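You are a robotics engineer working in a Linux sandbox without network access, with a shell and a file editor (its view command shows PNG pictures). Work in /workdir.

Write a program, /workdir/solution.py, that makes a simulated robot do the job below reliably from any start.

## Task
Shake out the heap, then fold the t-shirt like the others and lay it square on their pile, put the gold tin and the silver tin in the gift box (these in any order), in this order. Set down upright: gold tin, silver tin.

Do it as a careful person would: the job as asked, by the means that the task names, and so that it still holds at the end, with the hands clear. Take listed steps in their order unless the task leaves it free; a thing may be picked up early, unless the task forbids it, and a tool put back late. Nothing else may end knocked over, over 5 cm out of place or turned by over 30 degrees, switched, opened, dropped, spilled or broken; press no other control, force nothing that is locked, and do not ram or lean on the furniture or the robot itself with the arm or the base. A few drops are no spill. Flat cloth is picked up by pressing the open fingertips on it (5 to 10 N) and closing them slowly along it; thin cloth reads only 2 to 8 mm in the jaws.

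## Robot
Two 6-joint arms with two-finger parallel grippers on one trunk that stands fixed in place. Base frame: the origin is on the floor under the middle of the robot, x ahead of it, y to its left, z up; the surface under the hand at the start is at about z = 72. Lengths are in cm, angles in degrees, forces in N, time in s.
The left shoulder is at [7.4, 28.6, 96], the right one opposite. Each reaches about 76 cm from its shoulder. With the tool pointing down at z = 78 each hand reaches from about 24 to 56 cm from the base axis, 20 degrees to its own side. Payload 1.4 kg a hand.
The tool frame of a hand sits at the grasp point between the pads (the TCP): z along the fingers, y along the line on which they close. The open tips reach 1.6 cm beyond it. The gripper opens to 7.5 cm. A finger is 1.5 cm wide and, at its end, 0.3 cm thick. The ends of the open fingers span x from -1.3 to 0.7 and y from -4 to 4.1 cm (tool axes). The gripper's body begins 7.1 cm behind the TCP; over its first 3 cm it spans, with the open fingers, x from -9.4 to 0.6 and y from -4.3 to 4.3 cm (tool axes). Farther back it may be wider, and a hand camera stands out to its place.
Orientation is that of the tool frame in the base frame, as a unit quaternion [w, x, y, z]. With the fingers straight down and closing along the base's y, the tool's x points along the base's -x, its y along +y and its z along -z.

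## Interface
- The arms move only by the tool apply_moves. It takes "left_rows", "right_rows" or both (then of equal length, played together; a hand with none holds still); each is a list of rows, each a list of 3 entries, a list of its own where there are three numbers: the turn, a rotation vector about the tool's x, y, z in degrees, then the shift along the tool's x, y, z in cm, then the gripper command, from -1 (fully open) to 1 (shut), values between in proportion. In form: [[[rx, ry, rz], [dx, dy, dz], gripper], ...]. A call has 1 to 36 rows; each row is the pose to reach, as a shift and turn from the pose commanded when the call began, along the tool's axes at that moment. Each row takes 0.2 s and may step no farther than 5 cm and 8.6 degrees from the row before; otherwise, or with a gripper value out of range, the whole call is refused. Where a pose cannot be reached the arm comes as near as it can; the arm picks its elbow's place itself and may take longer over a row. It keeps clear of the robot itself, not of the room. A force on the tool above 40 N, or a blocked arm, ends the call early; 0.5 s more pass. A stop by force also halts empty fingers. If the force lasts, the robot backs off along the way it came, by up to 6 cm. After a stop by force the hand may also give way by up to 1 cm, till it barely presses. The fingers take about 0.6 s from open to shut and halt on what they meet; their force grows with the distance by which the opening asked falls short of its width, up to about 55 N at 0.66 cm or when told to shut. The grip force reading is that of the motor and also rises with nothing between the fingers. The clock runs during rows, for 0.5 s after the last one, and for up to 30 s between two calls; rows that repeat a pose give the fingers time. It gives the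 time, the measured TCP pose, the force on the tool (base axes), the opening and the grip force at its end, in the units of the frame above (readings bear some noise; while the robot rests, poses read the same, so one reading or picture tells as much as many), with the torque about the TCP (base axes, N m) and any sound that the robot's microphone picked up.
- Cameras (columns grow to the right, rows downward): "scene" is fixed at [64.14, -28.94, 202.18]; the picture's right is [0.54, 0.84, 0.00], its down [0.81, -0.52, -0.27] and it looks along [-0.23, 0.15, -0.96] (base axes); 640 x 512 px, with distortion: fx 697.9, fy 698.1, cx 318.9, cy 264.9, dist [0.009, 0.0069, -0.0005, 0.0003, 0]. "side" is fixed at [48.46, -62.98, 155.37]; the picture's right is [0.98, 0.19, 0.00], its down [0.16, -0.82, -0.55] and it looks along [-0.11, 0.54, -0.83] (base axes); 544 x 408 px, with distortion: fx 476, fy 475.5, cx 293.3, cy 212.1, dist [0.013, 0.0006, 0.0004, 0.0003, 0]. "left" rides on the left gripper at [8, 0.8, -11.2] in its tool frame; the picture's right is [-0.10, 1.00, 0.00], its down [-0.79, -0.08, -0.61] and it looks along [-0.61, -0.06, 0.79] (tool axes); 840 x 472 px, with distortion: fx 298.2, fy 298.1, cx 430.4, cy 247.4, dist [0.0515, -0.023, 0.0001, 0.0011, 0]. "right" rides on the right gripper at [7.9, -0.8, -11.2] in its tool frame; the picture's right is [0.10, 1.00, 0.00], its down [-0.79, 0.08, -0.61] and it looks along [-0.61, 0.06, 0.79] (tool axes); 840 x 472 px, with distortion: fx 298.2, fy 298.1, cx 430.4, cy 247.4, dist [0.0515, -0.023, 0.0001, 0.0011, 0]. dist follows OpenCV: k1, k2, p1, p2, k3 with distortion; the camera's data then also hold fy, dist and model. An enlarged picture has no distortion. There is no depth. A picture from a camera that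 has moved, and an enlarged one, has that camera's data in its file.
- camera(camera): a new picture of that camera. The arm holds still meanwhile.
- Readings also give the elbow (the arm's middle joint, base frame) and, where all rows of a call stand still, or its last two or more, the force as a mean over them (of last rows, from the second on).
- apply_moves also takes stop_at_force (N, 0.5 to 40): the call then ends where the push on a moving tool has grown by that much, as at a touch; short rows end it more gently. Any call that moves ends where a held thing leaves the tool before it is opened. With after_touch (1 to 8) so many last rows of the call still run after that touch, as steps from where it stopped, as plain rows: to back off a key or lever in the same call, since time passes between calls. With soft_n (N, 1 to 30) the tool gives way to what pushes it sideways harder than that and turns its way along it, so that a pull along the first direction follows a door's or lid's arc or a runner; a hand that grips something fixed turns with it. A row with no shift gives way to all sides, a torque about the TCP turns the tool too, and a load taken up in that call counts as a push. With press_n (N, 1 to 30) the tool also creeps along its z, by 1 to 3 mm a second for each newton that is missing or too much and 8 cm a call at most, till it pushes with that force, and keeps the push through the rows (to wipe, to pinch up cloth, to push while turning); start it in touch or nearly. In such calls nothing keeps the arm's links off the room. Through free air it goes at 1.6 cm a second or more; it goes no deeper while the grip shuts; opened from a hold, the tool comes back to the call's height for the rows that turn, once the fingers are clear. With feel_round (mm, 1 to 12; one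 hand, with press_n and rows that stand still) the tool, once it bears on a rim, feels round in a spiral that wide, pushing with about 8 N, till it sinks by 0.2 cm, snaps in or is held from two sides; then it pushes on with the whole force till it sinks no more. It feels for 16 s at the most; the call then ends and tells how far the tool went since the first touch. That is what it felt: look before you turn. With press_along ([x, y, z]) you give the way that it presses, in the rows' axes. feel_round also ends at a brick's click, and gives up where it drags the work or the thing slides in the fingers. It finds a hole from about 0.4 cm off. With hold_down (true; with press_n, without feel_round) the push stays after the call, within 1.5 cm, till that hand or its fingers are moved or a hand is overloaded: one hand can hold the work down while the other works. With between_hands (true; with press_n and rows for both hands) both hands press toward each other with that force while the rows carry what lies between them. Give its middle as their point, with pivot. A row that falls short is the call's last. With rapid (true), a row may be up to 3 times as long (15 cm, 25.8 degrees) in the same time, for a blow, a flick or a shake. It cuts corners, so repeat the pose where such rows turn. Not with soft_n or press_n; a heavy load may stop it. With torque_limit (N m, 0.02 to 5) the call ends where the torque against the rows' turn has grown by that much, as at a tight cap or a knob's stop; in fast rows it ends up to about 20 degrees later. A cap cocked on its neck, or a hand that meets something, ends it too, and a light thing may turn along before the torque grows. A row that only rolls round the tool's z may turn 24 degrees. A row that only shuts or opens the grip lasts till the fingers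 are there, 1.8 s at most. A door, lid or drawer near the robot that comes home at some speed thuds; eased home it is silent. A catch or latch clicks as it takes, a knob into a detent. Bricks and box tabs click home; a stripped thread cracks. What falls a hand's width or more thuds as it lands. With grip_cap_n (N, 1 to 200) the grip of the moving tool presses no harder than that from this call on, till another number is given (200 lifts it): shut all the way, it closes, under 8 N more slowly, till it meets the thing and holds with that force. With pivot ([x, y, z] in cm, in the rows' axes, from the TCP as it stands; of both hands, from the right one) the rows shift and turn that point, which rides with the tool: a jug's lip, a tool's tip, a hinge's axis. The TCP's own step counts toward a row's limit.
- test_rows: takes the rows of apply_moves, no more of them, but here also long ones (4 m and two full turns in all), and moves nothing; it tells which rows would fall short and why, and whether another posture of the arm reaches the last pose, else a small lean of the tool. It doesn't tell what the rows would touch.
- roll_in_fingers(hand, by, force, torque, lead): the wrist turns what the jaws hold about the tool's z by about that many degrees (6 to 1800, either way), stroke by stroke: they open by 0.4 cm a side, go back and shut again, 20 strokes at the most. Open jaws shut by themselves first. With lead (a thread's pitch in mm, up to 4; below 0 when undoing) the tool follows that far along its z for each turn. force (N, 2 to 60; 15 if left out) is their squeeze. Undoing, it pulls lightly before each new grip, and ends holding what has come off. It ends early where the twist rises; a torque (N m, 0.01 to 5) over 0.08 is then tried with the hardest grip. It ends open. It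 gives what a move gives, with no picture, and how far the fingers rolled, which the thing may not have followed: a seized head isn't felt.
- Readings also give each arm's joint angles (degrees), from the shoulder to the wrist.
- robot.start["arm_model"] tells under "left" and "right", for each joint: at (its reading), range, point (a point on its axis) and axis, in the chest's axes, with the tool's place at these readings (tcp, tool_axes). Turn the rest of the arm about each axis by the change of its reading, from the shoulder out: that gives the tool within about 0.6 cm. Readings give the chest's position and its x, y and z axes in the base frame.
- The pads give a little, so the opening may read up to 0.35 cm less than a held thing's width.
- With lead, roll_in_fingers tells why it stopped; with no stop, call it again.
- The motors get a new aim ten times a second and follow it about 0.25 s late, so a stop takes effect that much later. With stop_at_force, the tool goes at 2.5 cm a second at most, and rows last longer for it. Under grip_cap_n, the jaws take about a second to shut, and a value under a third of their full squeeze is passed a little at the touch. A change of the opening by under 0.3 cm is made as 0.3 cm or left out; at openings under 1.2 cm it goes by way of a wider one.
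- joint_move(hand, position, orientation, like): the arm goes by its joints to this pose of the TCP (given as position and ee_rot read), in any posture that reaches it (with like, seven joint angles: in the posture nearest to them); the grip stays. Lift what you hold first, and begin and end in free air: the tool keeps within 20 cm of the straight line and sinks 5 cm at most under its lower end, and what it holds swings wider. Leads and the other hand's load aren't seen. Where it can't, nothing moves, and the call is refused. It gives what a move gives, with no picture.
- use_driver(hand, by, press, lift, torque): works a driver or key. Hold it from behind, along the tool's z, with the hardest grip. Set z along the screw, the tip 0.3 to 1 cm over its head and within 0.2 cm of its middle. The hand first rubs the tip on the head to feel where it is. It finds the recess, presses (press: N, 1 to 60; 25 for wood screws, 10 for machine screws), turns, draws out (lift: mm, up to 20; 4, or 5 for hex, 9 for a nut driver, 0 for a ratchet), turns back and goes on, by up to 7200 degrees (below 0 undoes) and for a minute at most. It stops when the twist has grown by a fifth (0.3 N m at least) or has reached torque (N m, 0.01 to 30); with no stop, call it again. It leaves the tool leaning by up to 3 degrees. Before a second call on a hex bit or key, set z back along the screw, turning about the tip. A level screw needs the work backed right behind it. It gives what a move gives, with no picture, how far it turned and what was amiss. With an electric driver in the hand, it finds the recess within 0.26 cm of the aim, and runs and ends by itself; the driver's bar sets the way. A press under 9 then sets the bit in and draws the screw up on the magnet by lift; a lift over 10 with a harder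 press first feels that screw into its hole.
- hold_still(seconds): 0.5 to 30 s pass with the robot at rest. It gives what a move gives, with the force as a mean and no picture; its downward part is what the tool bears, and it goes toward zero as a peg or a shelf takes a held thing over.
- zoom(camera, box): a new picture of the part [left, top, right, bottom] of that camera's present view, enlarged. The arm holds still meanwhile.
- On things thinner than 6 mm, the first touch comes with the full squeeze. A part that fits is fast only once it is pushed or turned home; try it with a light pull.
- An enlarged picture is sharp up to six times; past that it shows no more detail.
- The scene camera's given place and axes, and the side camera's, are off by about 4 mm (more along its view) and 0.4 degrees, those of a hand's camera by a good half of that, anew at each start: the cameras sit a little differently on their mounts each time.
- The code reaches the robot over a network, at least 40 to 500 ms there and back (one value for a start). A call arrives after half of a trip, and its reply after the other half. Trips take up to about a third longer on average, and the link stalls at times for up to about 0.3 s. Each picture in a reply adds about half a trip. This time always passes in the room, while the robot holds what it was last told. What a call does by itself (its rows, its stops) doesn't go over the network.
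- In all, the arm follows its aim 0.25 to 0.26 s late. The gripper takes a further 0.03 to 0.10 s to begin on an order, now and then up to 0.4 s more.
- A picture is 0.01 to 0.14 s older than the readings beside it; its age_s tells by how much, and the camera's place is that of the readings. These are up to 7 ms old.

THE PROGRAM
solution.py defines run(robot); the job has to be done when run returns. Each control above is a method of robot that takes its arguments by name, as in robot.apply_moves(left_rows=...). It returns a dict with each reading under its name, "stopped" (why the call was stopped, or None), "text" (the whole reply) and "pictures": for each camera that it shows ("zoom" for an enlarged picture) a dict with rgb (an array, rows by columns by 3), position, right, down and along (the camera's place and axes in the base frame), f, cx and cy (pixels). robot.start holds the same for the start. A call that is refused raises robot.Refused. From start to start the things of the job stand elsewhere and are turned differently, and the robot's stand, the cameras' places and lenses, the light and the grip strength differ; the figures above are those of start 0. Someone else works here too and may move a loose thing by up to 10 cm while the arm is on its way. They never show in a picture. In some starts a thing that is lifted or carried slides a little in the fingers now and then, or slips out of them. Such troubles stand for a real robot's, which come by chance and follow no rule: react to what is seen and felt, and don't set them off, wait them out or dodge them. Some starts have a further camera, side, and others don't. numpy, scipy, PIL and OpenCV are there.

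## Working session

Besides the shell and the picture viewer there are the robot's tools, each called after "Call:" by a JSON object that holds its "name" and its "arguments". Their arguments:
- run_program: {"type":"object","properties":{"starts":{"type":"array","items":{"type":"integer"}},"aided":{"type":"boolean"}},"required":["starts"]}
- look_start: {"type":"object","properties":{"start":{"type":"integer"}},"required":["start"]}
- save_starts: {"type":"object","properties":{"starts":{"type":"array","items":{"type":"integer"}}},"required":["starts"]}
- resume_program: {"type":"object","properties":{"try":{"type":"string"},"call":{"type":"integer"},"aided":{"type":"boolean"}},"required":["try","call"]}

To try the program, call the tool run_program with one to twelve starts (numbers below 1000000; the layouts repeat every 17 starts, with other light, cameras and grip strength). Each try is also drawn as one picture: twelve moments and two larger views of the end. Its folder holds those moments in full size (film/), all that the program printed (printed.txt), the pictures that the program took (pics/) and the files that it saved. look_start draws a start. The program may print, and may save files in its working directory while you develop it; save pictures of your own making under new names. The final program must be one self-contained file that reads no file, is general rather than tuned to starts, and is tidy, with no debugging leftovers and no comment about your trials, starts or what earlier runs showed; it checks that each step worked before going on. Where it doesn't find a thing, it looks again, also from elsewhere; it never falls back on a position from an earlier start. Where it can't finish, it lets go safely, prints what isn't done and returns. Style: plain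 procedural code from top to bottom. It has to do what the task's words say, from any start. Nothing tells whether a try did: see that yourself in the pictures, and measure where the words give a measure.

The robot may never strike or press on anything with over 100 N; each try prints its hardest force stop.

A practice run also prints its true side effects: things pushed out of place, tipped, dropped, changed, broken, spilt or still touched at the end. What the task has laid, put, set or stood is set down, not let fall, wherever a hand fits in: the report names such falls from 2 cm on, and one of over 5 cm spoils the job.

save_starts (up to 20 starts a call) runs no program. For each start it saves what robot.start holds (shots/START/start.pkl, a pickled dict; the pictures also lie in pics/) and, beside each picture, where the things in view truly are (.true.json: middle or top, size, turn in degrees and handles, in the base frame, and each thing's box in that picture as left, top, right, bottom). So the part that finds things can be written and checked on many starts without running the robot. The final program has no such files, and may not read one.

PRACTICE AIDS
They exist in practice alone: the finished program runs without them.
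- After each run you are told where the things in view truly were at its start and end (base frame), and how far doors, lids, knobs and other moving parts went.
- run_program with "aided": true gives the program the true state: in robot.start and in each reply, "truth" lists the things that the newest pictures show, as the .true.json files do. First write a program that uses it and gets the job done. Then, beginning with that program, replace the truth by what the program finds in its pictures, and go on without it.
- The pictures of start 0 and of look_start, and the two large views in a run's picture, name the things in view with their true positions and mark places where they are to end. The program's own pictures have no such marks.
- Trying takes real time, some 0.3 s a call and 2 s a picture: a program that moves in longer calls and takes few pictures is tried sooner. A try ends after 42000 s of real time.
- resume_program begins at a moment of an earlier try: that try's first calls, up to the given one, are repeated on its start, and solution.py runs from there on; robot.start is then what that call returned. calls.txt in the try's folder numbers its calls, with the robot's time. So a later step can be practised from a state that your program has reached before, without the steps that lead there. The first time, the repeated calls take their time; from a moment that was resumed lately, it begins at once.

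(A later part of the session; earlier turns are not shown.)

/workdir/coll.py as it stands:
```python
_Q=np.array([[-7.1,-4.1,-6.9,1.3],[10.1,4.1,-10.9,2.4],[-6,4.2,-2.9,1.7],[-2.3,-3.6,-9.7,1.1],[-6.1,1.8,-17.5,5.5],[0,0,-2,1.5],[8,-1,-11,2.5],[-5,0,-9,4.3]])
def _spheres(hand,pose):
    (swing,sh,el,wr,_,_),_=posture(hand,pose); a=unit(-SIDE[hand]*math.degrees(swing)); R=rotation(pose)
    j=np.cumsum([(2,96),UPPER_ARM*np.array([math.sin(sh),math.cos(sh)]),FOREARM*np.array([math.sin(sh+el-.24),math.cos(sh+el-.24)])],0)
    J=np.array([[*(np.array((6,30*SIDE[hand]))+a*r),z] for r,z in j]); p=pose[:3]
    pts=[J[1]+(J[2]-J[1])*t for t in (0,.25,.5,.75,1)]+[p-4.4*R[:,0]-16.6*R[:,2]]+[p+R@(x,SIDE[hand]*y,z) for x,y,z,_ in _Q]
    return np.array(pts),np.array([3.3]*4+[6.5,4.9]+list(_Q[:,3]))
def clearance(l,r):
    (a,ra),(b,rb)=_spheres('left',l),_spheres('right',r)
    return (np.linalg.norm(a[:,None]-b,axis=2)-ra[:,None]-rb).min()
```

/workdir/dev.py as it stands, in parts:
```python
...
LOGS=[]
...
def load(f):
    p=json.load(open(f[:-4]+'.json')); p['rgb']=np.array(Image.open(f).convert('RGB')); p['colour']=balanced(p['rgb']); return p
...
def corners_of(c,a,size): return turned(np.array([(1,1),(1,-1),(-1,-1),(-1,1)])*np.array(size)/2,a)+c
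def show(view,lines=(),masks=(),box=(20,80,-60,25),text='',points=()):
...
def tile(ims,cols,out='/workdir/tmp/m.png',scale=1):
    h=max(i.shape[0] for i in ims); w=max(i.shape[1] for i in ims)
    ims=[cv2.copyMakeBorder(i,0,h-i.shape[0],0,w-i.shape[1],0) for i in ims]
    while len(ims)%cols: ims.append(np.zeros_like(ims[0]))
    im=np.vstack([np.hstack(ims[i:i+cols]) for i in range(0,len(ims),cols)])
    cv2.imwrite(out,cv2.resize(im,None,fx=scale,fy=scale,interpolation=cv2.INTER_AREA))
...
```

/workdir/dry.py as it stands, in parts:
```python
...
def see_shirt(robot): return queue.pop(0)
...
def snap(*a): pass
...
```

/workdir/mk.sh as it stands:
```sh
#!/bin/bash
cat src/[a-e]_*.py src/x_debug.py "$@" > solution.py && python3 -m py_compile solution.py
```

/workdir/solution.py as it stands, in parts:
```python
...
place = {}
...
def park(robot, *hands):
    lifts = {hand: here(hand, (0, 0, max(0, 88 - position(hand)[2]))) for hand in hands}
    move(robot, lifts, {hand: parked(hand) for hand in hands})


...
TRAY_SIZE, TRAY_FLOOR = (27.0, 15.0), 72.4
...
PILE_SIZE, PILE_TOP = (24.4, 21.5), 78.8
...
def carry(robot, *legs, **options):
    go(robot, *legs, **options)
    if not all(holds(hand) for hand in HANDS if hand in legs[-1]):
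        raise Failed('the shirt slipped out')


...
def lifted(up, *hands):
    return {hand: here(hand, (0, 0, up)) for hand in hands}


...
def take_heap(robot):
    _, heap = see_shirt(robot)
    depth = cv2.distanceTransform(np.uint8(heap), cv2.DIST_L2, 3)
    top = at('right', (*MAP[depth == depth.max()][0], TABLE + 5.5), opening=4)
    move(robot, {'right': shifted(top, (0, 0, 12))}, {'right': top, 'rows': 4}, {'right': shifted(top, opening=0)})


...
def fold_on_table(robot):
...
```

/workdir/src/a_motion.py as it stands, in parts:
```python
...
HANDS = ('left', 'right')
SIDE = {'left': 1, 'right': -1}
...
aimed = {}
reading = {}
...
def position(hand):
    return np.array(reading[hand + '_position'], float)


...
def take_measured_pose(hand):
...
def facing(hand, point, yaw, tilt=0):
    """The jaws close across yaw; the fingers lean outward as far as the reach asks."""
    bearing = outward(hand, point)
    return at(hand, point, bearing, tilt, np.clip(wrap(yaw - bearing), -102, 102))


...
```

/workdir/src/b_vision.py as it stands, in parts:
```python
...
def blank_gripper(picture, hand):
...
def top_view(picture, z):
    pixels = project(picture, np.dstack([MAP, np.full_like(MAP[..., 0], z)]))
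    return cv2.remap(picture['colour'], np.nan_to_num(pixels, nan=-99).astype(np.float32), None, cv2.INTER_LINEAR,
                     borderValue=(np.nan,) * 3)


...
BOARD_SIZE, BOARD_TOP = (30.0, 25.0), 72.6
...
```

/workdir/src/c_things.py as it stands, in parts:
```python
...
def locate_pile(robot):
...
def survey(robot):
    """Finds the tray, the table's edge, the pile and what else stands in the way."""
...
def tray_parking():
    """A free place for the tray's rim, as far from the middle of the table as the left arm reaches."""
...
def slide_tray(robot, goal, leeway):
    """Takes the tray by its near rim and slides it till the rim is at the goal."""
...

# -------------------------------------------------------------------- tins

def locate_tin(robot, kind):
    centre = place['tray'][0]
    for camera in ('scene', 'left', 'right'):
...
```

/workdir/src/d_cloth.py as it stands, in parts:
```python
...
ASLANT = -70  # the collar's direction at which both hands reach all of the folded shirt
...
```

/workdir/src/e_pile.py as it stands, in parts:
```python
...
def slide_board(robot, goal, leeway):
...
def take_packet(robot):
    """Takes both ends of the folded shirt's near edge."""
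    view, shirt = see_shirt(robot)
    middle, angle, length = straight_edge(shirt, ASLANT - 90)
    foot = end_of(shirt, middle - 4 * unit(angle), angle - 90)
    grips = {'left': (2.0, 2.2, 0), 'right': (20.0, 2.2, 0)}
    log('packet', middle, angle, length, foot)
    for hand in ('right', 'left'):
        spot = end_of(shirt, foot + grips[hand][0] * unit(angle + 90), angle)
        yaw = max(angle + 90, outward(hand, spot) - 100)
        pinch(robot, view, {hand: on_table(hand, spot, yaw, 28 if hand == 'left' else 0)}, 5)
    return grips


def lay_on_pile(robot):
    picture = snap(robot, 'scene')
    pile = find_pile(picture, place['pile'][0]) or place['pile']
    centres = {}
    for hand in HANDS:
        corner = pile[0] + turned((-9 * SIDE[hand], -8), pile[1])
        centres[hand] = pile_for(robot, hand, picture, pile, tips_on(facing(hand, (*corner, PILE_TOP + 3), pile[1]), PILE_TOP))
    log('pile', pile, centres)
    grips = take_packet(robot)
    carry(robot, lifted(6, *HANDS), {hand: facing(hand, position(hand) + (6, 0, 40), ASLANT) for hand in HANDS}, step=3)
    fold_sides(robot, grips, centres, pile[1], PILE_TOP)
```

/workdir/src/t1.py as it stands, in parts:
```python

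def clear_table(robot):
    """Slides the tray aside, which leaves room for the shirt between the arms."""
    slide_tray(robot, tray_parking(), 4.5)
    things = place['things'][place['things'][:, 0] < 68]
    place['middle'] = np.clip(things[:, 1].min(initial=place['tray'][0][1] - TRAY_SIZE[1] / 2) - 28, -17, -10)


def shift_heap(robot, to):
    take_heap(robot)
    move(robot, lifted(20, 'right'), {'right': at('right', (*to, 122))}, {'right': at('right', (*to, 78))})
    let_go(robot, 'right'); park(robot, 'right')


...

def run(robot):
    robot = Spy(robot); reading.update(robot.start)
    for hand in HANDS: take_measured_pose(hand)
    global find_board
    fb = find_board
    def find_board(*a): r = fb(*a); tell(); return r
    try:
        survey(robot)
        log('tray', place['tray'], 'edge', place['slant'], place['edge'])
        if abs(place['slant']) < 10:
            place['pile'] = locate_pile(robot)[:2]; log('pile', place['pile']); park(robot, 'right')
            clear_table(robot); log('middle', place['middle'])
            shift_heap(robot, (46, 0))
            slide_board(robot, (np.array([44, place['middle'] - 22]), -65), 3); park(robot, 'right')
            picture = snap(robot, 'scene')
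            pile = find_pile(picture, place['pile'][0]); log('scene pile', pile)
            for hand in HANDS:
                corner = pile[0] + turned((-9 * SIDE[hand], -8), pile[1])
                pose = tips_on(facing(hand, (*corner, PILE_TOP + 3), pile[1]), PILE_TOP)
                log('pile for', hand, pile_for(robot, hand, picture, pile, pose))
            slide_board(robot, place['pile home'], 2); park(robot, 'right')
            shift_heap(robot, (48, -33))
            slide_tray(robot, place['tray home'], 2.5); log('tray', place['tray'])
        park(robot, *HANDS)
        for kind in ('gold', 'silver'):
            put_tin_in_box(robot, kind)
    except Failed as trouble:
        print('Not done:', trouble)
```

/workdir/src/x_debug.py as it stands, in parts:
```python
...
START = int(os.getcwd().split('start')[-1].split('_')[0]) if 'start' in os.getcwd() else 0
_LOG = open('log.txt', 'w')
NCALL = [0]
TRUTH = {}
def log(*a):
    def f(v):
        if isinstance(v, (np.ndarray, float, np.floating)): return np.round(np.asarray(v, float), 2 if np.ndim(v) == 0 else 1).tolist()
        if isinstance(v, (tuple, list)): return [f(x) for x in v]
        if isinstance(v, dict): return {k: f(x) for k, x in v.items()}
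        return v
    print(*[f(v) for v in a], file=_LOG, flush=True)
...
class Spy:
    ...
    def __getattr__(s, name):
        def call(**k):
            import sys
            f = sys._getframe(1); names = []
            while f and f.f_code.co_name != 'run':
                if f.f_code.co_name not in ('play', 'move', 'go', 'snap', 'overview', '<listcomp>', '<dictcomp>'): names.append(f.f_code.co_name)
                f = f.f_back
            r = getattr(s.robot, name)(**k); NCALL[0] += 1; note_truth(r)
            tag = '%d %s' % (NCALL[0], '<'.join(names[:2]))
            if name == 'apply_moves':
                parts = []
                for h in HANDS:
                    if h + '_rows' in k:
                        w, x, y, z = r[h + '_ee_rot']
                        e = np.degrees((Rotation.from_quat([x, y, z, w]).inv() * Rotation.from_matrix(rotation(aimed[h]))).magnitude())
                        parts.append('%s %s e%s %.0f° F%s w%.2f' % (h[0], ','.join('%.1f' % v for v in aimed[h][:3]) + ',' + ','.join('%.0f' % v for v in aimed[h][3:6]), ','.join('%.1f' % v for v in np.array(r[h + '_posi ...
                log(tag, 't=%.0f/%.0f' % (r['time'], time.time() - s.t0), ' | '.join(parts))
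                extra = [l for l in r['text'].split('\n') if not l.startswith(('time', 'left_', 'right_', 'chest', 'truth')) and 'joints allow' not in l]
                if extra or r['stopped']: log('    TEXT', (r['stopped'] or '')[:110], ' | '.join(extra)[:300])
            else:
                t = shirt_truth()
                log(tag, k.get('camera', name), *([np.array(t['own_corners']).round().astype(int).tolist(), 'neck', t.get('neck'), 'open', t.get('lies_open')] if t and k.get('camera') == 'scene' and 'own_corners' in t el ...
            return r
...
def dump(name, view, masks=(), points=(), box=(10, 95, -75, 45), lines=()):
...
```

```bash
cd /workdir && grep -n "^board\|^TRUE" runs/034_start8/log.txt | cut -c1-220 | head -30; cat runs/034_start8/pics/039_right.json | head -c 1500; ls tmp
```

```text
37:board [[46.8, -83.0], -4.0] [[46.0, -84.2], -2.5, 0.06]
38:TRUE [['shirt 2', [46.0, -79.8], -92.0], ['shirt 1', [46.4, -79.3], -90.0], ['shirt 0', [45.8, -80.2], -93.0], ['t board', [46.0, -79.9], -92.0]]
46:board [[48.9, -79.4], -51.49] [[53.8, -75.0], -23.49, 0.19]
47:TRUE [['shirt 2', [55.1, -74.0], -110.0], ['shirt 1', [54.5, -73.5], -110.0], ['shirt 0', [53.8, -73.6], -113.0], ['t board', [53.8, -73.5], -111.0]]
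55:board [[47.6, -64.3], -55.61] [[51.0, -65.8], -38.61, 0.15]
56:TRUE [['shirt 2', [51.9, -66.1], -127.0], ['shirt 1', [51.5, -64.9], -127.0], ['shirt 0', [50.7, -65.0], -129.0], ['t board', [50.7, -65.2], -128.0]]
64:board [[45.3, -53.6], -62.97] [[48.5, -56.2], -50.97, 0.15]
65:TRUE [['shirt 2', [49.2, -57.2], -139.0], ['shirt 1', [49.0, -56.0], -139.0], ['shirt 0', [48.2, -56.0], -142.0], ['t board', [48.2, -56.0], -140.0]]
73:board [[42.7, -43.1], -65.77] [[45.8, -47.0], -58.77, 0.14]
74:TRUE [['shirt 2', [46.3, -48.5], -147.0], ['shirt 1', [46.3, -47.5], -147.0], ['shirt 0', [45.5, -47.3], -149.0], ['t board', [45.6, -47.2], -148.0]]
77:board [[45.8, -47.0], -58.77] [[46.0, -47.2], -58.27, 0.15]
78:TRUE [['shirt 2', [46.3, -48.5], -147.0], ['shirt 1', [46.3, -47.5], -147.0], ['shirt 0', [45.5, -47.3], -149.0], ['t board', [45.6, -47.2], -148.0]]
86:board [[43.8, -37.6], -74.48] [[46.2, -43.0], -61.48, 0.13]
87:TRUE [['shirt 2', [46.1, -45.2], -151.0], ['shirt 1', [46.1, -44.2], -151.0], ['shirt 0', [45.3, -44.0], -154.0], ['t board', [45.4, -43.8], -152.0]]
90:board [[46.2, -43.0], -61.48] [[46.0, -43.5], -61.98, 0.15]
91:TRUE [['shirt 2', [46.1, -45.2], -151.0], ['shirt 1', [46.1, -44.2], -151.0], ['shirt 0', [45.3, -44.0], -154.0], ['t board', [45.4, -43.8], -152.0]]
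99:board [[44.5, -37.4], -71.48] [[45.2, -40.2], -65.98, 0.14]
100:TRUE [['shirt 2', [45.7, -42.1], -154.0], ['shirt 1', [45.8, -41.2], -154.0], ['shirt 0', [45.0, -40.9], -157.0], ['t board', [45.1, -40.7], -155.0]]
108:board [[44.7, -37.4], -70.75] [[45.0, -40.2], -66.75, 0.14]
109:TRUE [['shirt 2', [45.7, -42.0], -154.0], ['shirt 1', [45.8, -41.1], -154.0], ['shirt 0', [45.0, -40.9], -157.0], ['t board', [45.1, -40.6], -156.0]]
117:board [[44.5, -37.4], -71.53] [[45.0, -40.2], -66.53, 0.14]
118:TRUE [['shirt 2', [45.7, -42.0], -154.0], ['shirt 1', [45.8, -41.0], -154.0], ['shirt 0', [45.0, -40.8], -157.0], ['t board', [45.1, -40.5], -156.0]]
126:board [[44.5, -37.4], -71.49] [[45.2, -40.0], -65.99, 0.15]
127:TRUE [['shirt 2', [45.7, -41.9], -154.0], ['shirt 1', [45.8, -41.0], -154.0], ['shirt 0', [45.0, -40.7], -157.0], ['t board', [45.1, -40.5], -156.0]]
{"position": [32.87, -68.07, 90.44], "right": [0.9986, 0.0146, -0.0505], "down": [0.0526, -0.2757, 0.9598], "along": [0.0001, -0.9612, -0.276], "f": 298.2, "cx": 430.4, "cy": 247.4, "fy": 298.1, "dist": [0.0515, -0.023, 0.0001, 0.0011, 0], "model": "radial", "age_s": 0.04}a.png
chk.py
dry_start11
dry_start15
dry_start3
dry_start4
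dry_start5
dry_start9
fitcoll.py
lay.png
lay.py
log.txt
m.png
m1.png
m2.png
reach.py
t.py
```

```bash
cd /workdir && cat tmp/t.py | head -40
```

```text
exec(open('dev.py').read())
for f in ('082','089','096','103'):
    p=load(f'/workdir/runs/031_start11/pics/{f}_right.png'); print(find_tin(p,'silver',np.array([43,-12.]),3.5),LOGS[-1])
print(find_tin(p,'silver',np.array([38,-6.]),2.5),LOGS[-1])
for n in (1,2,9,11,16):
    fs=sorted(glob.glob(f'runs/031_start{n}/pics/*right.png'))[1:(6 if n==16 else 3)]
    print(n,[find_pile(load(f)) for f in fs])
bad=0
for n in SHOTS:
    T=truth(n); p=load(f'shots/{n}/pics/000_scene.png')
    if 'gift tray' not in T: continue
    for k in ('gold','silver'):
        g=find_tin(p,k,np.array(T['gift tray']['centre']),22)
        if k+' tin' in T and (g is None or distance(g,T[k+' tin']['centre'])>1.5 or LOGS[-1][2]<0.35): print(n,k,g,LOGS[-1])
```

```bash
cd /workdir && cat >> dev.py <<'EOF'
def load_hand(f,hand='right',opening=7.5):
    """a hand picture with the gripper blanked (pose rebuilt from the camera's)"""
    p=load(f); s=SIDE[hand]
    C=np.array([[-0.10*s,1,0],[-0.79,-0.08*s,-0.61],[-0.61,-0.06*s,0.79]]).T
    W=np.array([p['right'],p['down'],p['along']]).T
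    R=Rotation.from_matrix(W@np.linalg.inv(C)); q=R.as_quat()
    reading[hand+'_ee_rot']=[q[3],*q[:3]]; reading[hand+'_position']=(np.array(p['position'])-R.apply([8,0.8*s,-11.2])).tolist(); reading[hand+'_grip_width']=opening
    blank_gripper(p,hand); take_measured_pose(hand); return p
EOF
cat > tmp/t.py <<'EOF'
exec(open('dev.py').read())
T={'039':(46,-79.9,-2),'049':(53.8,-73.5,-21),'058':(50.7,-65.2,-38),'067':(48.2,-56,-50),'076':(45.6,-47.2,-58),'078':(45.6,-47.2,-58),'087':(45.4,-43.8,-62),'089':(45.4,-43.8,-62),'098':(45.1,-40.7,-65),'122':(45.1,-40.5,-66)}
ims=[]
for f,t in T.items():
    p=load_hand(f'runs/034_start8/pics/{f}_right.png')
    find_board(p,(np.array(t[:2])+(2,-2),t[2]+6)); l=LOGS[-1]
    print(f,aimed['right'].round(),np.round(l[2][0]-t[:2],1),l[2][1]-t[2],round(l[3],2))
    ims.append(show(top_view(p,BOARD_TOP),[corners_of(*l[2],BOARD_SIZE)],box=(int(t[0])-28,int(t[0])+22,int(t[1])-22,int(t[1])+28),text=f))
tile(ims,5)
EOF
python3 tmp/t.py
```

```text
039 [ 33. -81.  86. -93.  36.  -1.   8.] [ 0.  -4.1] 0.0 0.06
049 [ 40. -68.  84.  38.   0.   0.   8.] [-0.  -1.5] -0.5 7.85
058 [ 40. -53.  87.  34.   0.   0.   8.] [ 0.3 -0.5] -0.5 4.91
067 [ 39. -41.  87.  27.   0.   0.   8.] [ 0.3 -0.2] -1.0 5.05
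076 [ 37. -30.  87.  24.   0.   0.   8.] [0.1 0.2] -1.0 4.55
078 [ 39. -35.  86.  31.   0.   0.   8.] [ 0.1 -0. ] -1.0 4.78
087 [ 40. -24.  87.  15.   0.   0.   8.] [-0.1  0.3] -1.5 4.11
089 [ 40. -31.  85.  28.   0.   0.   8.] [0.1 0. ] -1.0 4.84
098 [ 40. -24.  87.  18.   0.   0.   8.] [0.1 0.5] -1.0 4.87
122 [ 40. -24.  87.  19.   0.   0.   8.] [0.1 0.5] 0.0 4.91
```

View /workdir/tmp/m.png

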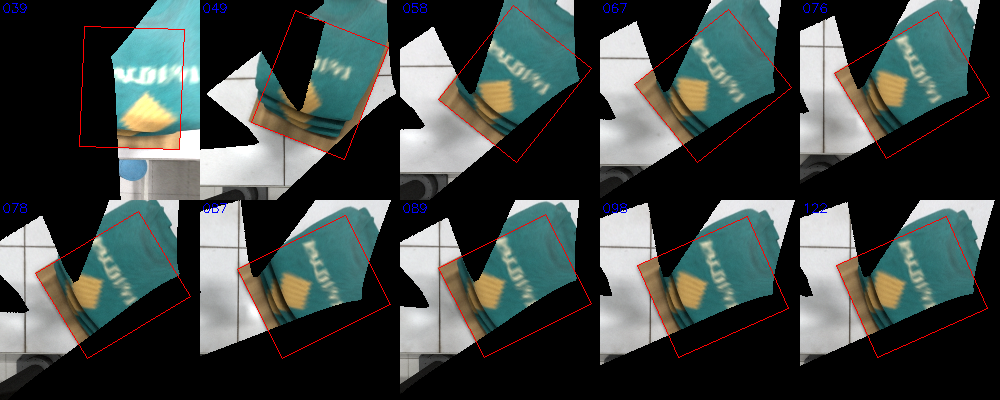

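```bash
cd /workdir && python3 - <<'EOF'
import re
s=open('src/e_pile.py').read()
s=s.replace("28 if hand == 'left' else 0)}, 5)","38 if hand == 'left' else 0)}, 5)")
s=s.replace("{hand: facing(hand, position(hand) + (6, 0, 40), ASLANT) for hand in HANDS}","{hand: facing(hand, position(hand) + (6, 0, 40), ASLANT, 50 if hand == 'left' else 0) for hand in HANDS}")
open('src/e_pile.py','w').write(s)
EOF
python3 dry.py 2>&1 | cut -c1-200
```

```text
--- 33.7 -17
t 167.4
--- 18.7 -10
t 169.6
--- 28.5 -13
t 168.19999999999996
[('spread', 32.6, 32.6, 0), ('HALF', array([ 38.04999924, -13.125     ]), 180.0, np.float64(34.75), [np.float64(21.125), np.float64(23.125), np.float64(21.125)]), ('HALF', array([60.31201968, -8.05944
--- pile 33.7 -17
  board [ 56. -74.] 13
  board [ 56. -74.] 13
  board [ 47. -62.] -17
  board [ 47. -62.] -17
  board [ 44. -47.] -46
  board [ 44. -47.] -46
  board [ 45. -39.] -61
  board [ 45. -39.] -61
  board [ 45. -39.] -61
  board [ 45. -39.] -61
  board [ 45. -39.] -61
pinch:133 CLEAR 3.9 [ 35.  -0.  79. -70.  38.   0.   8.] [ 42. -18.  76. -70.   0.   0.   0.]
pinch:138 CLEAR 3.8 [ 35.  -0.  77. -70.  38.   0.   6.] [ 42. -18.  76. -70.   0.   0.   0.]
pinch:139 CLEAR 4.0 [ 35.  -0.  76. -70.  38.   0.   0.] [ 42. -18.  76. -70.   0.   0.   0.]
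lay_on_pile:131 CLEAR 2.3 [ 38.  -0.  96. -58.  43. -12.   0.] [ 45. -18.  97. -35.  16. -36.   0.]
  board [ 45. -39.] -61
  board [ 45. -39.] -61
  board [ 46. -54.] -34
  board [ 46. -54.] -34
  board [ 53. -67.] -6
  board [ 53. -67.] -6
  board [ 56. -74.] 14
t 178.0
--- pile 18.7 -10
  board [ 39. -78.] -20
  board [ 39. -78.] -20
  board [ 49. -68.] -56
  board [ 49. -68.] -56
  board [ 50. -51.] -76
  board [ 50. -51.] -76
  board [ 43. -34.] -71
  board [ 43. -34.] -71
  board [ 43. -34.] -71
  board [ 43. -34.] -71
  board [ 43. -34.] -71
pinch:138 CLEAR 4.0 [ 30.   7.  77. -70.  38.   0.   6.] [ 36. -11.  76. -68.   0.   0.   0.]
lay_on_pile:131 CLEAR 2.5 [ 32.   7.  96. -57.  43. -13.   0.] [ 39. -11.  97. -28.  15. -41.   0.]
  board [ 43. -34.] -71
  board [ 43. -34.] -71
  board [ 50. -51.] -77
  board [ 50. -51.] -77
  board [ 48. -67.] -55
  board [ 48. -67.] -55
  board [ 39. -77.] -20
t 177.8
--- pile 28.5 -17
  board [ 46 -82] 0
  board [ 46 -82] 0
  board [ 49. -69.] -35
  board [ 49. -69.] -35
  board [ 48. -53.] -60
  board [ 48. -53.] -60
  board [ 44. -39.] -66
  board [ 44. -39.] -66
  board [ 44. -39.] -66
  board [ 44. -39.] -66
  board [ 44. -39.] -66
pinch:133 CLEAR 3.9 [ 30.  -0.  79. -70.  38.   0.   8.] [ 37. -18.  76. -70.   0.   0.   0.]
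pinch:138 CLEAR 3.8 [ 30.  -0.  77. -70.  38.   0.   6.] [ 37. -18.  76. -70.   0.   0.   0.]
pinch:139 CLEAR 4.0 [ 30.  -0.  76. -70.  38.   0.   0.] [ 37. -18.  76. -70.   0.   0.   0.]
lay_on_pile:131 CLEAR 2.5 [ 33.  -0.  96. -60.  43. -10.   0.] [ 39. -18.  97. -34.  15. -37.   0.]
  board [ 44. -39.] -66
  board [ 44. -39.] -66
  board [ 49. -56.] -57
  board [ 49. -56.] -57
  board [ 50. -70.] -29
  board [ 50. -70.] -29
  board [ 46. -82.] 2
t 177.4
--- pile 23 -10
  board [ 46 -60] -21
  board [ 46 -60] -21
  board [ 45. -45.] -51
  board [ 45. -45.] -51
  board [ 44. -32.] -65
  board [ 44. -32.] -65
  board [ 44. -32.] -65
  board [ 44. -32.] -65
  board [ 44. -32.] -65
pinch:138 CLEAR 4.0 [ 30.   7.  77. -70.  38.   0.   6.] [ 36. -11.  76. -68.   0.   0.   0.]
lay_on_pile:131 CLEAR 2.5 [ 32.   7.  96. -57.  43. -13.   0.] [ 39. -11.  97. -28.  15. -41.   0.]
  board [ 44. -32.] -65
  board [ 44. -32.] -65
  board [ 46. -48.] -46
  board [ 46. -48.] -46
  board [ 46. -60.] -19
t 136.60000000000002
```

```bash
cd /workdir && python3 - <<'EOF'
s=open('src/e_pile.py').read()
s=s.replace("""    carry(robot, lifted(6, *HANDS), {hand: facing(hand, position(hand) + (6, 0, 40), ASLANT, 50 if hand == 'left' else 0) for hand in HANDS}, step=3)
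""","""    carry(robot, *({hand: facing(hand, position(hand) + by, ASLANT, 50 if hand == 'left' else 0) for hand in HANDS}
                   for by in ((0, 0, 8), (6, 0, 40))), step=3)
""")
open('src/e_pile.py','w').write(s)
s=open('src/c_things.py').read()
s=s.replace('''

# -------------------------------------------------------------------- tins
''','''

def clear_table(robot):
    """Slides the tray aside, which leaves room for the shirt between the arms."""
    slide_tray(robot, tray_parking(), 4.5)
    things = place['things'][place['things'][:, 0] < 68]
    place['middle'] = np.clip(things[:, 1].min(initial=place['tray'][0][1] - TRAY_SIZE[1] / 2) - 28, -17, -10)


# -------------------------------------------------------------------- tins
''')
open('src/c_things.py','w').write(s)
s=open('src/t1.py').read()
a=s.index('def clear_table'); b=s.index('def shift_heap')
s=s[:a]+s[b:]
s=s.replace('def run(robot):\n    robot = Spy(robot); reading.update(robot.start)\n    for hand in HANDS: take_measured_pose(hand)\n','def board_test(robot):\n')
s+='''

def run(robot):
    robot = Spy(robot); reading.update(robot.start)
    for hand in HANDS: take_measured_pose(hand)
    if START in (8, 12, 28):
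        return board_test(robot)
    try:
        survey(robot)
        log('tray', place['tray'], 'edge', place['slant'], place['edge'])
        place['pile'] = locate_pile(robot); park(robot, 'right')
        clear_table(robot); log('middle', place['middle'])
        take_heap(robot)
        while True:
            try:
                fold_on_table(robot)
                break
            except Failed as trouble:
                log('TROUBLE', str(trouble))
        see_shirt(robot)
        slide_board(robot, (np.array([44, place['middle'] - 22]), -65), 3); park(robot, 'right')
        lay_on_pile(robot)
        dump('laid', top_view(snap(robot, 'scene'), PILE_TOP + 1))
        slide_board(robot, place['pile home'], 2); park(robot, 'right')
    except (Failed, TimeoutError) as trouble:
        print('Not done:', trouble)
'''
open('src/t1.py','w').write(s)
s=open('src/x_debug.py').read()
s=s.replace("            r = getattr(s.robot, name)(**k);","            if time.time() - s.t0 > LIMIT[0]: raise TimeoutError('time')\n            r = getattr(s.robot, name)(**k);")
s=s.replace("NCALL = [0]\n","NCALL = [0]\nLIMIT = [3300]\n")
open('src/x_debug.py','w').write(s)
EOF
python3 dry.py 2>&1 | grep -v board | cut -c1-150 | grep -v "CLEAR [34]"; ./mk.sh src/t1.py && python3 -m pyflakes solution.py 2>&1 | head
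```

```text
--- 33.7 -17
t 167.4
--- 18.7 -10
t 169.6
--- 28.5 -13
t 168.19999999999996
[('spread', 32.6, 32.6, 0), ('HALF', array([ 38.04999924, -13.125     ]), 180.0, np.float64(34.75), [np.float64(21.125), np.float64(23.125), np.float6
--- pile 33.7 -17
t 177.79999999999998
--- pile 18.7 -10
t 177.6
--- pile 28.5 -17
t 177.2
--- pile 23 -10
t 136.40000000000003
python3.13: No module named pyflakes
```

Call:
{"name": "run_program", "arguments": {"starts": [1,2,3,5,6,9,11,8,12,28], "aided": true}}

```text
start 1: the program ran to its end; ended at 542 s after 251 calls; force stops 0; side effects: promo tee is still touched; picture: runs/035_start1/film.png
truly, at the start (base frame, cm): teal promo t-shirt middle [45.2, -38.9, 75.5], its own corners (two of the hem, then the upper outer ends) [[39.1, -41.4, 72.1], [44.2, -36.6, 72.1], [56.0, -39.9, 72.1], [47.5, -42.8, 72.1]], the middle of its top edge [46.7, -41.1, 79.6], 17% lying open; gold tin middle [34.0, 5.5, 75.3], turned -102.0 degrees; gift box top [46.5, -1.0, 72.8], turned -102.0 degrees; silver tin middle [32.5, -1.8, 75.3], turned -102.0 degrees; gift tray middle [40.6, 0.3, 72.5], turned -102.0 degrees; gift box middle [46.5, -1.0, 74.9], turned -102.0 degrees; barcode reader clear key middle [31.6, 28.8, 76.3], slid to -0.0 (shut 0.0, open 0.2); barcode reader middle [34.0, 29.0, 74.2], turned -30.0 degrees; barcode reader power key middle [33.0, 31.2, 76.3], slid to -0.0 (shut 0.0, open 0.2)
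truly, at the end (base frame, cm): teal promo t-shirt middle [43.2, -11.8, 74.1], its own corners (two of the hem, then the upper outer ends) [[39.2, -11.6, 81.7], [56.4, -1.9, 73.1], [47.8, -30.6, 72.1], [39.6, 4.8, 73.2]], the middle of its top edge [45.7, -12.9, 72.2], 34% lying open; gold tin middle [65.0, 35.3, 75.3], turned -94.0 degrees; gift box top [78.2, 30.6, 72.8], turned -94.0 degrees; silver tin middle [64.5, 27.9, 75.3], turned -94.0 degrees; barcode reader power key middle [33.0, 31.2, 76.3], slid to -0.0 (shut 0.0, open 0.2); barcode reader clear key middle [31.6, 28.8, 76.3], slid to -0.0 (shut 0.0, open 0.2); barcode reader middle [34.0, 29.0, 74.2], turned -30.0 degrees; strawberry wafer pack middle [52.0, 43.5, 73.1], turned -86.0 degrees
truly, parts that move: barcode reader clear key slides from 0 (shut) to 2 (open) mm: -0 at the start, -0 to -0 on the way, -0 at the end; barcode reader power key slides from 0 (shut) to 2 (open) mm: -0 at the start, -0 to -0 on the way, -0 at the end
Not done: time

start 2: the program ran to its end; ended at 25 s after 18 calls; force stops 0; side effects: none; picture: runs/035_start2/film.png
truly, at the start (base frame, cm): teal promo t-shirt middle [46.3, -32.1, 75.6], its own corners (two of the hem, then the upper outer ends) [[45.9, -39.5, 72.2], [44.2, -30.9, 74.0], [56.4, -30.6, 72.1], [38.6, -37.5, 72.1]], the middle of its top edge [51.1, -22.8, 72.3], 17% lying open; gold tin middle [34.3, 10.2, 75.3], turned -102.0 degrees; gift box top [46.7, 3.7, 72.8], turned -102.0 degrees; silver tin middle [32.7, 3.0, 75.3], turned -102.0 degrees; barcode reader power key middle [33.0, 36.2, 76.3], slid to -0.0 (shut 0.0, open 0.2); barcode reader clear key middle [31.6, 33.8, 76.3], slid to -0.0 (shut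 0.0, open 0.2); gift tray middle [40.9, 5.0, 72.5], turned -102.0 degrees; barcode reader middle [34.0, 34.0, 74.2], turned -30.0 degrees; gift box middle [46.7, 3.7, 74.9], turned -102.0 degrees; strawberry wafer pack middle [52.0, 48.5, 73.1], turned -86.0 degrees
truly, at the end (base frame, cm): teal promo t-shirt middle [46.3, -32.1, 75.6], its own corners (two of the hem, then the upper outer ends) [[45.9, -39.5, 72.2], [44.2, -30.9, 74.0], [56.4, -30.6, 72.1], [38.6, -37.5, 72.1]], the middle of its top edge [51.1, -22.8, 72.3], 17% lying open; gold tin middle [34.3, 10.2, 75.3], turned -102.0 degrees; gift box top [46.7, 3.7, 72.8], turned -102.0 degrees; silver tin middle [32.7, 3.0, 75.3], turned -102.0 degrees; barcode reader power key middle [33.0, 36.2, 76.3], slid to -0.0 (shut 0.0, open 0.2); barcode reader clear key middle [31.6, 33.8, 76.3], slid to -0.0 (shut 0.0, open 0.2); barcode reader middle [34.0, 34.0, 74.2], turned -30.0 degrees; strawberry wafer pack middle [52.0, 48.5, 73.1], turned -86.0 degrees
truly, parts that move: barcode reader power key slides from 0 (shut) to 2 (open) mm: -0 at the start, -0 to -0 on the way, -0 at the end; barcode reader clear key slides from 0 (shut) to 2 (open) mm: -0 at the start, -0 to -0 on the way, -0 at the end
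Not done: the pile was not found

start 3: the program ran to its end; ended at 500 s after 234 calls; force stops 0; side effects: promo tee is still touched; picture: runs/035_start3/film.png
truly, at the start (base frame, cm): teal promo t-shirt middle [45.2, -33.9, 75.5], its own corners (two of the hem, then the upper outer ends) [[39.1, -36.4, 72.1], [44.2, -31.6, 72.1], [56.0, -34.9, 72.1], [47.5, -37.8, 72.1]], the middle of its top edge [46.7, -36.1, 79.6], 17% lying open; gold tin middle [33.2, 9.6, 75.3], turned -88.0 degrees; gift box top [46.8, 6.4, 72.8], turned -88.0 degrees; silver tin middle [33.4, 2.2, 75.3], turned -88.0 degrees; gift tray middle [40.8, 6.2, 72.5], turned -88.0 degrees; gift box middle [46.8, 6.4, 74.9], turned -88.0 degrees; barcode reader clear key middle [31.6, 33.8, 76.3], slid to -0.0 (shut 0.0, open 0.2); barcode reader middle [34.0, 34.0, 74.2], turned -30.0 degrees; barcode reader power key middle [33.0, 36.2, 76.3], slid to -0.0 (shut 0.0, open 0.2)
truly, at the end (base frame, cm): teal promo t-shirt middle [33.1, -6.0, 73.7], its own corners (two of the hem, then the upper outer ends) [[36.2, -31.3, 72.8], [31.9, -19.3, 72.2], [27.7, 11.1, 75.6], [46.9, 0.1, 72.1]], the middle of its top edge [30.7, 5.4, 77.0], 36% lying open; gold tin middle [66.9, 39.6, 75.3], turned -91.0 degrees; silver tin middle [66.7, 32.2, 75.3], turned -91.0 degrees; barcode reader clear key middle [31.6, 33.8, 76.3], slid to -0.0 (shut 0.0, open 0.2); barcode reader middle [34.0, 34.0, 74.2], turned -30.0 degrees; barcode reader power key middle [33.0, 36.2, 76.3], slid to -0.0 (shut 0.0, open 0.2); folded teal t-shirt middle [42.0, -69.1, 75.7], turned -97.0 degrees; folded teal t-shirt middle [41.4, -69.8, 73.6], turned -100.0 degrees; folded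 teal t-shirt middle [41.5, -69.0, 77.8], turned -98.0 degrees; t-shirt board middle [41.5, -69.1, 72.3], turned -98.0 degrees; strawberry wafer pack middle [52.0, 48.5, 73.1], turned -86.0 degrees
truly, parts that move: barcode reader clear key slides from 0 (shut) to 2 (open) mm: -0 at the start, -0 to -0 on the way, -0 at the end; barcode reader power key slides from 0 (shut) to 2 (open) mm: -0 at the start, -0 to -0 on the way, -0 at the end
Not done: time

start 5: the program ran to its end; ended at 850 s after 442 calls; force stops 2, the hardest at 40 N; side effects: none; picture: runs/035_start5/film.png
truly, at the start (base frame, cm): teal promo t-shirt middle [50.2, -28.9, 75.5], its own corners (two of the hem, then the upper outer ends) [[44.1, -31.4, 72.1], [49.2, -26.6, 72.1], [61.0, -29.9, 72.1], [52.5, -32.8, 72.1]], the middle of its top edge [51.7, -31.1, 79.6], 17% lying open; gold tin middle [39.6, 11.5, 75.3], turned -79.0 degrees; gift box top [53.5, 10.4, 72.8], turned -79.0 degrees; silver tin middle [41.0, 4.3, 75.3], turned -79.0 degrees; barcode reader clear key middle [36.6, 38.8, 76.3], slid to -0.0 (shut 0.0, open 0.2); barcode reader power key middle [38.0, 41.2, 76.3], slid to -0.0 (shut 0.0, open 0.2); barcode reader middle [39.0, 39.0, 74.2], turned -30.0 degrees; gift tray middle [47.6, 9.3, 72.5], turned -79.0 degrees; strawberry wafer pack middle [57.0, 53.5, 73.1], turned -86.0 degrees; gift box middle [53.5, 10.4, 74.9], turned -79.0 degrees
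truly, at the end (base frame, cm): teal promo t-shirt middle [37.6, -3.9, 73.2], its own corners (two of the hem, then the upper outer ends) [[41.0, -7.1, 73.1], [38.1, -25.1, 73.8], [48.7, -19.9, 72.6], [39.6, 14.5, 75.2]], the middle of its top edge [47.5, 4.2, 72.2], 41% lying open; gold tin middle [64.5, 36.9, 75.3], turned -88.0 degrees; gift box top [78.2, 33.8, 72.8], turned -88.0 degrees; silver tin middle [64.8, 29.6, 75.3], turned -88.0 degrees; barcode reader clear key middle [36.6, 38.8, 76.3], slid to -0.0 (shut 0.0, open 0.2); barcode reader power key middle [38.0, 41.2, 76.3], slid to -0.0 (shut 0.0, open 0.2); barcode reader middle [39.0, 39.0, 74.2], turned -30.0 degrees; folded teal t-shirt middle [52.3, -65.0, 77.8], turned -70.0 degrees; folded teal t-shirt middle [52.7, -64.3, 75.7], turned -69.0 degrees; folded teal t-shirt middle [52.4, -64.8, 73.6], turned -71.0 degrees; t-shirt board middle [52.3, -65.0, 72.3], turned -70.0 degrees; strawberry wafer pack middle [57.0, 53.5, 73.1], turned -86.0 degrees
truly, parts that move: barcode reader clear key slides from 0 (shut) to 2 (open) mm: -0 at the start, -0 to -0 on the way, -0 at the end; barcode reader power key slides from 0 (shut) to 2 (open) mm: -0 at the start, -0 to -0 on the way, -0 at the end; left full carton flap turns from 0 (shut) to 190 (open) degrees: 243 at the start, 243 to 243 on the way, 243 at the end
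Not done: time

start 6: the program ran to its end; ended at 469 s after 244 calls; force stops 0; side effects: gift tray was pushed out of place; promo tee is still touched; picture: runs/035_start6/film.png
truly, at the start (base frame, cm): teal promo t-shirt middle [52.7, -37.9, 75.6], its own corners (two of the hem, then the upper outer ends) [[53.1, -30.6, 72.3], [54.8, -39.1, 74.0], [42.6, -39.5, 72.1], [60.4, -32.5, 72.1]], the middle of its top edge [47.9, -47.2, 72.3], 16% lying open; gold tin middle [36.8, 6.5, 75.3], turned -94.0 degrees; gift box top [50.0, 1.8, 72.8], turned -94.0 degrees; silver tin middle [36.3, -0.9, 75.3], turned -94.0 degrees; gift tray middle [44.1, 2.3, 72.5], turned -94.0 degrees; gift box middle [50.0, 1.8, 74.9], turned -94.0 degrees; barcode reader clear key middle [36.6, 28.8, 76.3], slid to -0.0 (shut 0.0, open 0.2); barcode reader middle [39.0, 29.0, 74.2], turned -30.0 degrees; barcode reader power key middle [38.0, 31.2, 76.3], slid to -0.0 (shut 0.0, open 0.2)
truly, at the end (base frame, cm): teal promo t-shirt middle [29.8, -19.1, 72.7], its own corners (two of the hem, then the upper outer ends) [[37.6, -7.4, 72.2], [34.2, 8.8, 72.6], [33.8, -20.6, 72.1], [30.2, -21.7, 72.5]], the middle of its top edge [33.8, -36.7, 74.9], 29% lying open; gold tin middle [66.7, 25.8, 75.3], turned -94.0 degrees; gift box top [79.9, 21.1, 72.8], turned -94.0 degrees; silver tin middle [66.2, 18.4, 75.3], turned -94.0 degrees; folded teal t-shirt middle [50.4, -67.1, 75.7], turned -79.0 degrees; folded teal t-shirt middle [50.0, -67.8, 73.6], turned -82.0 degrees; folded teal t-shirt middle [49.8, -68.2, 77.8], turned -80.0 degrees; t-shirt board middle [49.8, -68.3, 72.3], turned -80.0 degrees; barcode reader clear key middle [36.6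, 28.8, 76.3], slid to -0.0 (shut 0.0, open 0.2); barcode reader middle [39.0, 29.0, 74.2], turned -30.0 degrees; barcode reader power key middle [38.0, 31.2, 76.3], slid to -0.0 (shut 0.0, open 0.2)
truly, parts that move: barcode reader clear key slides from 0 (shut) to 2 (open) mm: -0 at the start, -0 to -0 on the way, -0 at the end; barcode reader power key slides from 0 (shut) to 2 (open) mm: -0 at the start, -0 to -0 on the way, -0 at the end
Not done: time

start 9: the program ran to its end; ended at 558 s after 265 calls; force stops 0; side effects: gift tray was pushed out of place; promo tee is still touched; picture: runs/035_start9/film.png
truly, at the start (base frame, cm): teal promo t-shirt middle [40.2, -33.9, 75.5], its own corners (two of the hem, then the upper outer ends) [[34.1, -36.4, 72.1], [39.2, -31.6, 72.1], [51.0, -34.9, 72.1], [42.5, -37.8, 72.1]], the middle of its top edge [41.7, -36.1, 79.6], 17% lying open; gold tin middle [27.5, 11.6, 75.3], turned -81.0 degrees; gift box top [41.5, 10.0, 72.8], turned -81.0 degrees; silver tin middle [28.7, 4.3, 75.3], turned -81.0 degrees; barcode reader power key middle [28.0, 36.2, 76.3], slid to -0.0 (shut 0.0, open 0.2); barcode reader clear key middle [26.6, 33.8, 76.3], slid to -0.0 (shut 0.0, open 0.2); barcode reader middle [29.0, 34.0, 74.2], turned -30.0 degrees; strawberry wafer pack middle [47.0, 48.5, 73.1], turned -86.0 degrees; gift box middle [41.5, 10.0, 74.9], turned -81.0 degrees; gift tray middle [35.5, 9.1, 72.5], turned -81.0 degrees
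truly, at the end (base frame, cm): teal promo t-shirt middle [33.2, -8.0, 76.7], its own corners (two of the hem, then the upper outer ends) [[52.1, -26.6, 72.2], [54.0, 7.0, 72.9], [29.5, 16.6, 80.0], [28.2, -34.8, 80.4]], the middle of its top edge [23.4, -6.7, 82.7], 62% lying open; gold tin middle [68.9, 38.0, 75.3], turned -91.0 degrees; silver tin middle [66.4, 31.8, 75.3], turned -91.0 degrees; barcode reader clear key middle [26.6, 33.8, 76.3], slid to -0.0 (shut 0.0, open 0.2); barcode reader middle [29.0, 34.0, 74.2], turned -30.0 degrees; barcode reader power key middle [28.0, 36.2, 76.3], slid to -0.0 (shut 0.0, open 0.2); folded teal t-shirt middle [42.4, -69.0, 75.7], turned -110.0 degrees; folded teal t-shirt middle [41.8, -69.1, 77.8], turned -111.0 degrees; folded teal t-shirt middle [41.6, -69.2, 73.6], turned -113.0 degrees; t-shirt board middle [41.8, -69.2, 72.3], turned -111.0 degrees; strawberry wafer pack middle [47.0, 48.5, 73.1], turned -86.0 degrees
truly, parts that move: barcode reader power key slides from 0 (shut) to 2 (open) mm: -0 at the start, -0 to -0 on the way, -0 at the end; barcode reader clear key slides from 0 (shut) to 2 (open) mm: -0 at the start, -0 to -0 on the way, -0 at the end
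Not done: time

start 11: the program ran to its end; ended at 512 s after 255 calls; force stops 0; side effects: promo tee is still touched; picture: runs/035_start11/film.png
truly, at the start (base frame, cm): teal promo t-shirt middle [56.3, -47.1, 75.6], its own corners (two of the hem, then the upper outer ends) [[55.9, -54.5, 72.3], [54.2, -45.9, 74.0], [66.4, -45.6, 72.1], [48.6, -52.5, 72.1]], the middle of its top edge [61.1, -37.8, 72.3], 17% lying open; gold tin middle [42.8, -5.8, 75.3], turned -90.0 degrees; gift box top [56.3, -9.4, 72.8], turned -90.0 degrees; silver tin middle [42.8, -13.2, 75.3], turned -90.0 degrees; barcode reader clear key middle [41.6, 18.8, 76.3], slid to -0.0 (shut 0.0, open 0.2); barcode reader power key middle [43.0, 21.2, 76.3], slid to -0.0 (shut 0.0, open 0.2); barcode reader middle [44.0, 19.0, 74.2], turned -30.0 degrees; gift tray middle [50.3, -9.5, 72.5], turned -90.0 degrees; gift box middle [56.3, -9.4, 74.9], turned -90.0 degrees
truly, at the end (base frame, cm): teal promo t-shirt middle [37.9, -12.7, 73.0], its own corners (two of the hem, then the upper outer ends) [[37.3, -19.1, 72.6], [43.5, -37.1, 72.7], [47.9, -28.9, 72.4], [39.8, 10.8, 74.4]], the middle of its top edge [44.5, -1.0, 72.2], 41% lying open; gold tin middle [62.0, 16.6, 75.3], turned -92.0 degrees; gift box top [75.4, 12.4, 72.8], turned -92.0 degrees; silver tin middle [61.7, 9.2, 75.3], turned -92.0 degrees; barcode reader clear key middle [41.6, 18.8, 76.3], slid to -0.0 (shut 0.0, open 0.2); barcode reader middle [44.0, 19.0, 74.2], turned -30.0 degrees; barcode reader power key middle [43.0, 21.2, 76.3], slid to -0.0 (shut 0.0, open 0.2); gift tray middle [69.4, 12.7, 72.5], turned -92.0 degrees; strawberry wafer pack middle [62.0, 33.5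, 73.1], turned -86.0 degrees; gift box middle [75.4, 12.4, 74.9], turned -92.0 degrees
truly, parts that move: barcode reader clear key slides from 0 (shut) to 2 (open) mm: -0 at the start, -0 to -0 on the way, -0 at the end; barcode reader power key slides from 0 (shut) to 2 (open) mm: -0 at the start, -0 to -0 on the way, -0 at the end
Not done: time

start 8: the program ran to its end; ended at 139 s after 78 calls; force stops 0; side effects: gift tray was pushed out of place; promo board was pushed out of place; picture: runs/035_start8/film.png
truly, at the start (base frame, cm): teal promo t-shirt middle [52.7, -47.9, 75.6], its own corners (two of the hem, then the upper outer ends) [[53.1, -40.6, 72.3], [54.8, -49.1, 74.0], [42.6, -49.5, 72.1], [60.4, -42.5, 72.1]], the middle of its top edge [47.9, -57.2, 72.3], 16% lying open; gold tin middle [37.7, -3.2, 75.3], turned -84.0 degrees; gift box top [51.5, -5.5, 72.8], turned -84.0 degrees; silver tin middle [38.5, -10.6, 75.3], turned -84.0 degrees; barcode reader power key middle [38.0, 21.2, 76.3], slid to -0.0 (shut 0.0, open 0.2); barcode reader clear key middle [36.6, 18.8, 76.3], slid to -0.0 (shut 0.0, open 0.2); barcode reader middle [39.0, 19.0, 74.2], turned -30.0 degrees; strawberry wafer pack middle [57.0, 33.5, 73.1], turned -86.0 degrees; gift tray middle [45.5, -6.1, 72.5], turned -84.0 degrees
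truly, at the end (base frame, cm): teal promo t-shirt middle [45.7, 1.4, 75.0], its own corners (two of the hem, then the upper outer ends) [[39.0, -6.2, 72.5], [44.9, 0.9, 73.2], [49.5, -4.7, 72.1], [42.6, 0.5, 72.1]], the middle of its top edge [52.8, -0.9, 73.0], 15% lying open; gold tin middle [63.7, 15.6, 75.3], turned -95.0 degrees; gift box top [76.8, 10.7, 72.8], turned -95.0 degrees; silver tin middle [63.1, 8.2, 75.3], turned -95.0 degrees; barcode reader power key middle [38.0, 21.2, 76.3], slid to -0.0 (shut 0.0, open 0.2); barcode reader clear key middle [36.6, 18.8, 76.3], slid to -0.0 (shut 0.0, open 0.2); barcode reader middle [39.0, 19.0, 74.2], turned -30.0 degrees; strawberry wafer pack middle [57.0, 33.5, 73.1], turned -86.0 degrees
truly, parts that move: barcode reader power key slides from 0 (shut) to 2 (open) mm: -0 at the start, -0 to -0 on the way, -0 at the end; barcode reader clear key slides from 0 (shut) to 2 (open) mm: -0 at the start, -0 to -0 on the way, -0 at the end
Not done: the pile was not found

start 12: the program ran to its end; ended at 274 s after 149 calls; force stops 0; side effects: promo board was pushed out of place; picture: runs/035_start12/film.png
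truly, at the start (base frame, cm): teal promo t-shirt middle [43.8, -41.1, 75.5], its own corners (two of the hem, then the upper outer ends) [[49.9, -38.7, 72.1], [44.8, -43.4, 72.1], [33.0, -40.1, 72.1], [41.4, -37.2, 72.1]], the middle of its top edge [42.3, -39.0, 79.7], 17% lying open; gold tin middle [30.7, 0.1, 75.3], turned -111.0 degrees; gift box top [42.0, -8.2, 72.8], turned -111.0 degrees; silver tin middle [28.0, -6.8, 75.3], turned -111.0 degrees; barcode reader clear key middle [26.6, 23.8, 76.3], slid to -0.0 (shut 0.0, open 0.2); gift tray middle [36.4, -6.1, 72.5], turned -111.0 degrees; barcode reader power key middle [28.0, 26.2, 76.3], slid to -0.0 (shut 0.0, open 0.2); barcode reader middle [29.0, 24.0, 74.2], turned -30.0 degrees; gift box middle [42.0, -8.2, 74.9], turned -111.0 degrees
truly, at the end (base frame, cm): teal promo t-shirt middle [47.0, 1.4, 74.9], its own corners (two of the hem, then the upper outer ends) [[50.4, 4.8, 72.1], [51.5, -0.5, 72.6], [42.1, -3.7, 72.1], [47.4, 0.8, 72.1]], the middle of its top edge [38.4, -0.8, 73.6], 17% lying open; gold tin middle [64.9, 32.9, 75.3], turned -92.0 degrees; gift box top [78.3, 28.9, 72.8], turned -91.0 degrees; silver tin middle [64.7, 25.5, 75.3], turned -91.0 degrees; barcode reader power key middle [28.0, 26.2, 76.3], slid to -0.0 (shut 0.0, open 0.2); barcode reader clear key middle [26.6, 23.8, 76.3], slid to -0.0 (shut 0.0, open 0.2); barcode reader middle [29.0, 24.0, 74.2], turned -30.0 degrees; strawberry wafer pack middle [47.3, 39.4, 73.1], turned -82.0 degrees
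truly, parts that move: barcode reader clear key slides from 0 (shut) to 2 (open) mm: -0 at the start, -0 to -0 on the way, -0 at the end; barcode reader power key slides from 0 (shut) to 2 (open) mm: -0 at the start, -0 to -0 on the way, -0 at the end
Not done: the pile was not found

start 28: the program ran to its end; ended at 161 s after 96 calls; force stops 0; side effects: promo board was pushed out of place; picture: runs/035_start28/film.png
truly, at the start (base frame, cm): teal promo t-shirt middle [56.3, -47.1, 75.6], its own corners (two of the hem, then the upper outer ends) [[55.9, -54.5, 72.3], [54.2, -45.9, 74.0], [66.4, -45.6, 72.1], [48.6, -52.5, 72.1]], the middle of its top edge [61.1, -37.8, 72.3], 17% lying open; gold tin middle [42.8, -5.8, 75.3], turned -90.0 degrees; gift box top [56.3, -9.4, 72.8], turned -90.0 degrees; silver tin middle [42.8, -13.2, 75.3], turned -90.0 degrees; barcode reader clear key middle [41.6, 18.8, 76.3], slid to -0.0 (shut 0.0, open 0.2); barcode reader power key middle [43.0, 21.2, 76.3], slid to -0.0 (shut 0.0, open 0.2); barcode reader middle [44.0, 19.0, 74.2], turned -30.0 degrees; gift tray middle [50.3, -9.5, 72.5], turned -90.0 degrees; gift box middle [56.3, -9.4, 74.9], turned -90.0 degrees
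truly, at the end (base frame, cm): teal promo t-shirt middle [48.4, 0.4, 75.2], its own corners (two of the hem, then the upper outer ends) [[53.7, 1.8, 72.1], [49.6, -1.7, 75.9], [46.6, 5.5, 72.1], [54.9, -3.9, 72.1]], the middle of its top edge [43.9, 2.6, 72.2], 14% lying open; gold tin middle [63.7, 14.1, 75.3], turned -92.0 degrees; gift box top [77.9, 9.9, 72.8], turned -92.0 degrees; silver tin middle [63.2, 6.6, 75.3], turned -92.0 degrees; barcode reader power key middle [43.0, 21.2, 76.3], slid to -0.0 (shut 0.0, open 0.2); barcode reader clear key middle [41.6, 18.8, 76.3], slid to -0.0 (shut 0.0, open 0.2); barcode reader middle [44.0, 19.0, 74.2], turned -30.0 degrees
truly, parts that move: barcode reader clear key slides from 0 (shut) to 2 (open) mm: -0 at the start, -0 to -0 on the way, -0 at the end; barcode reader power key slides from 0 (shut) to 2 (open) mm: -0 at the start, -0 to -0 on the way, -0 at the end
Not done: the pile was not found
```

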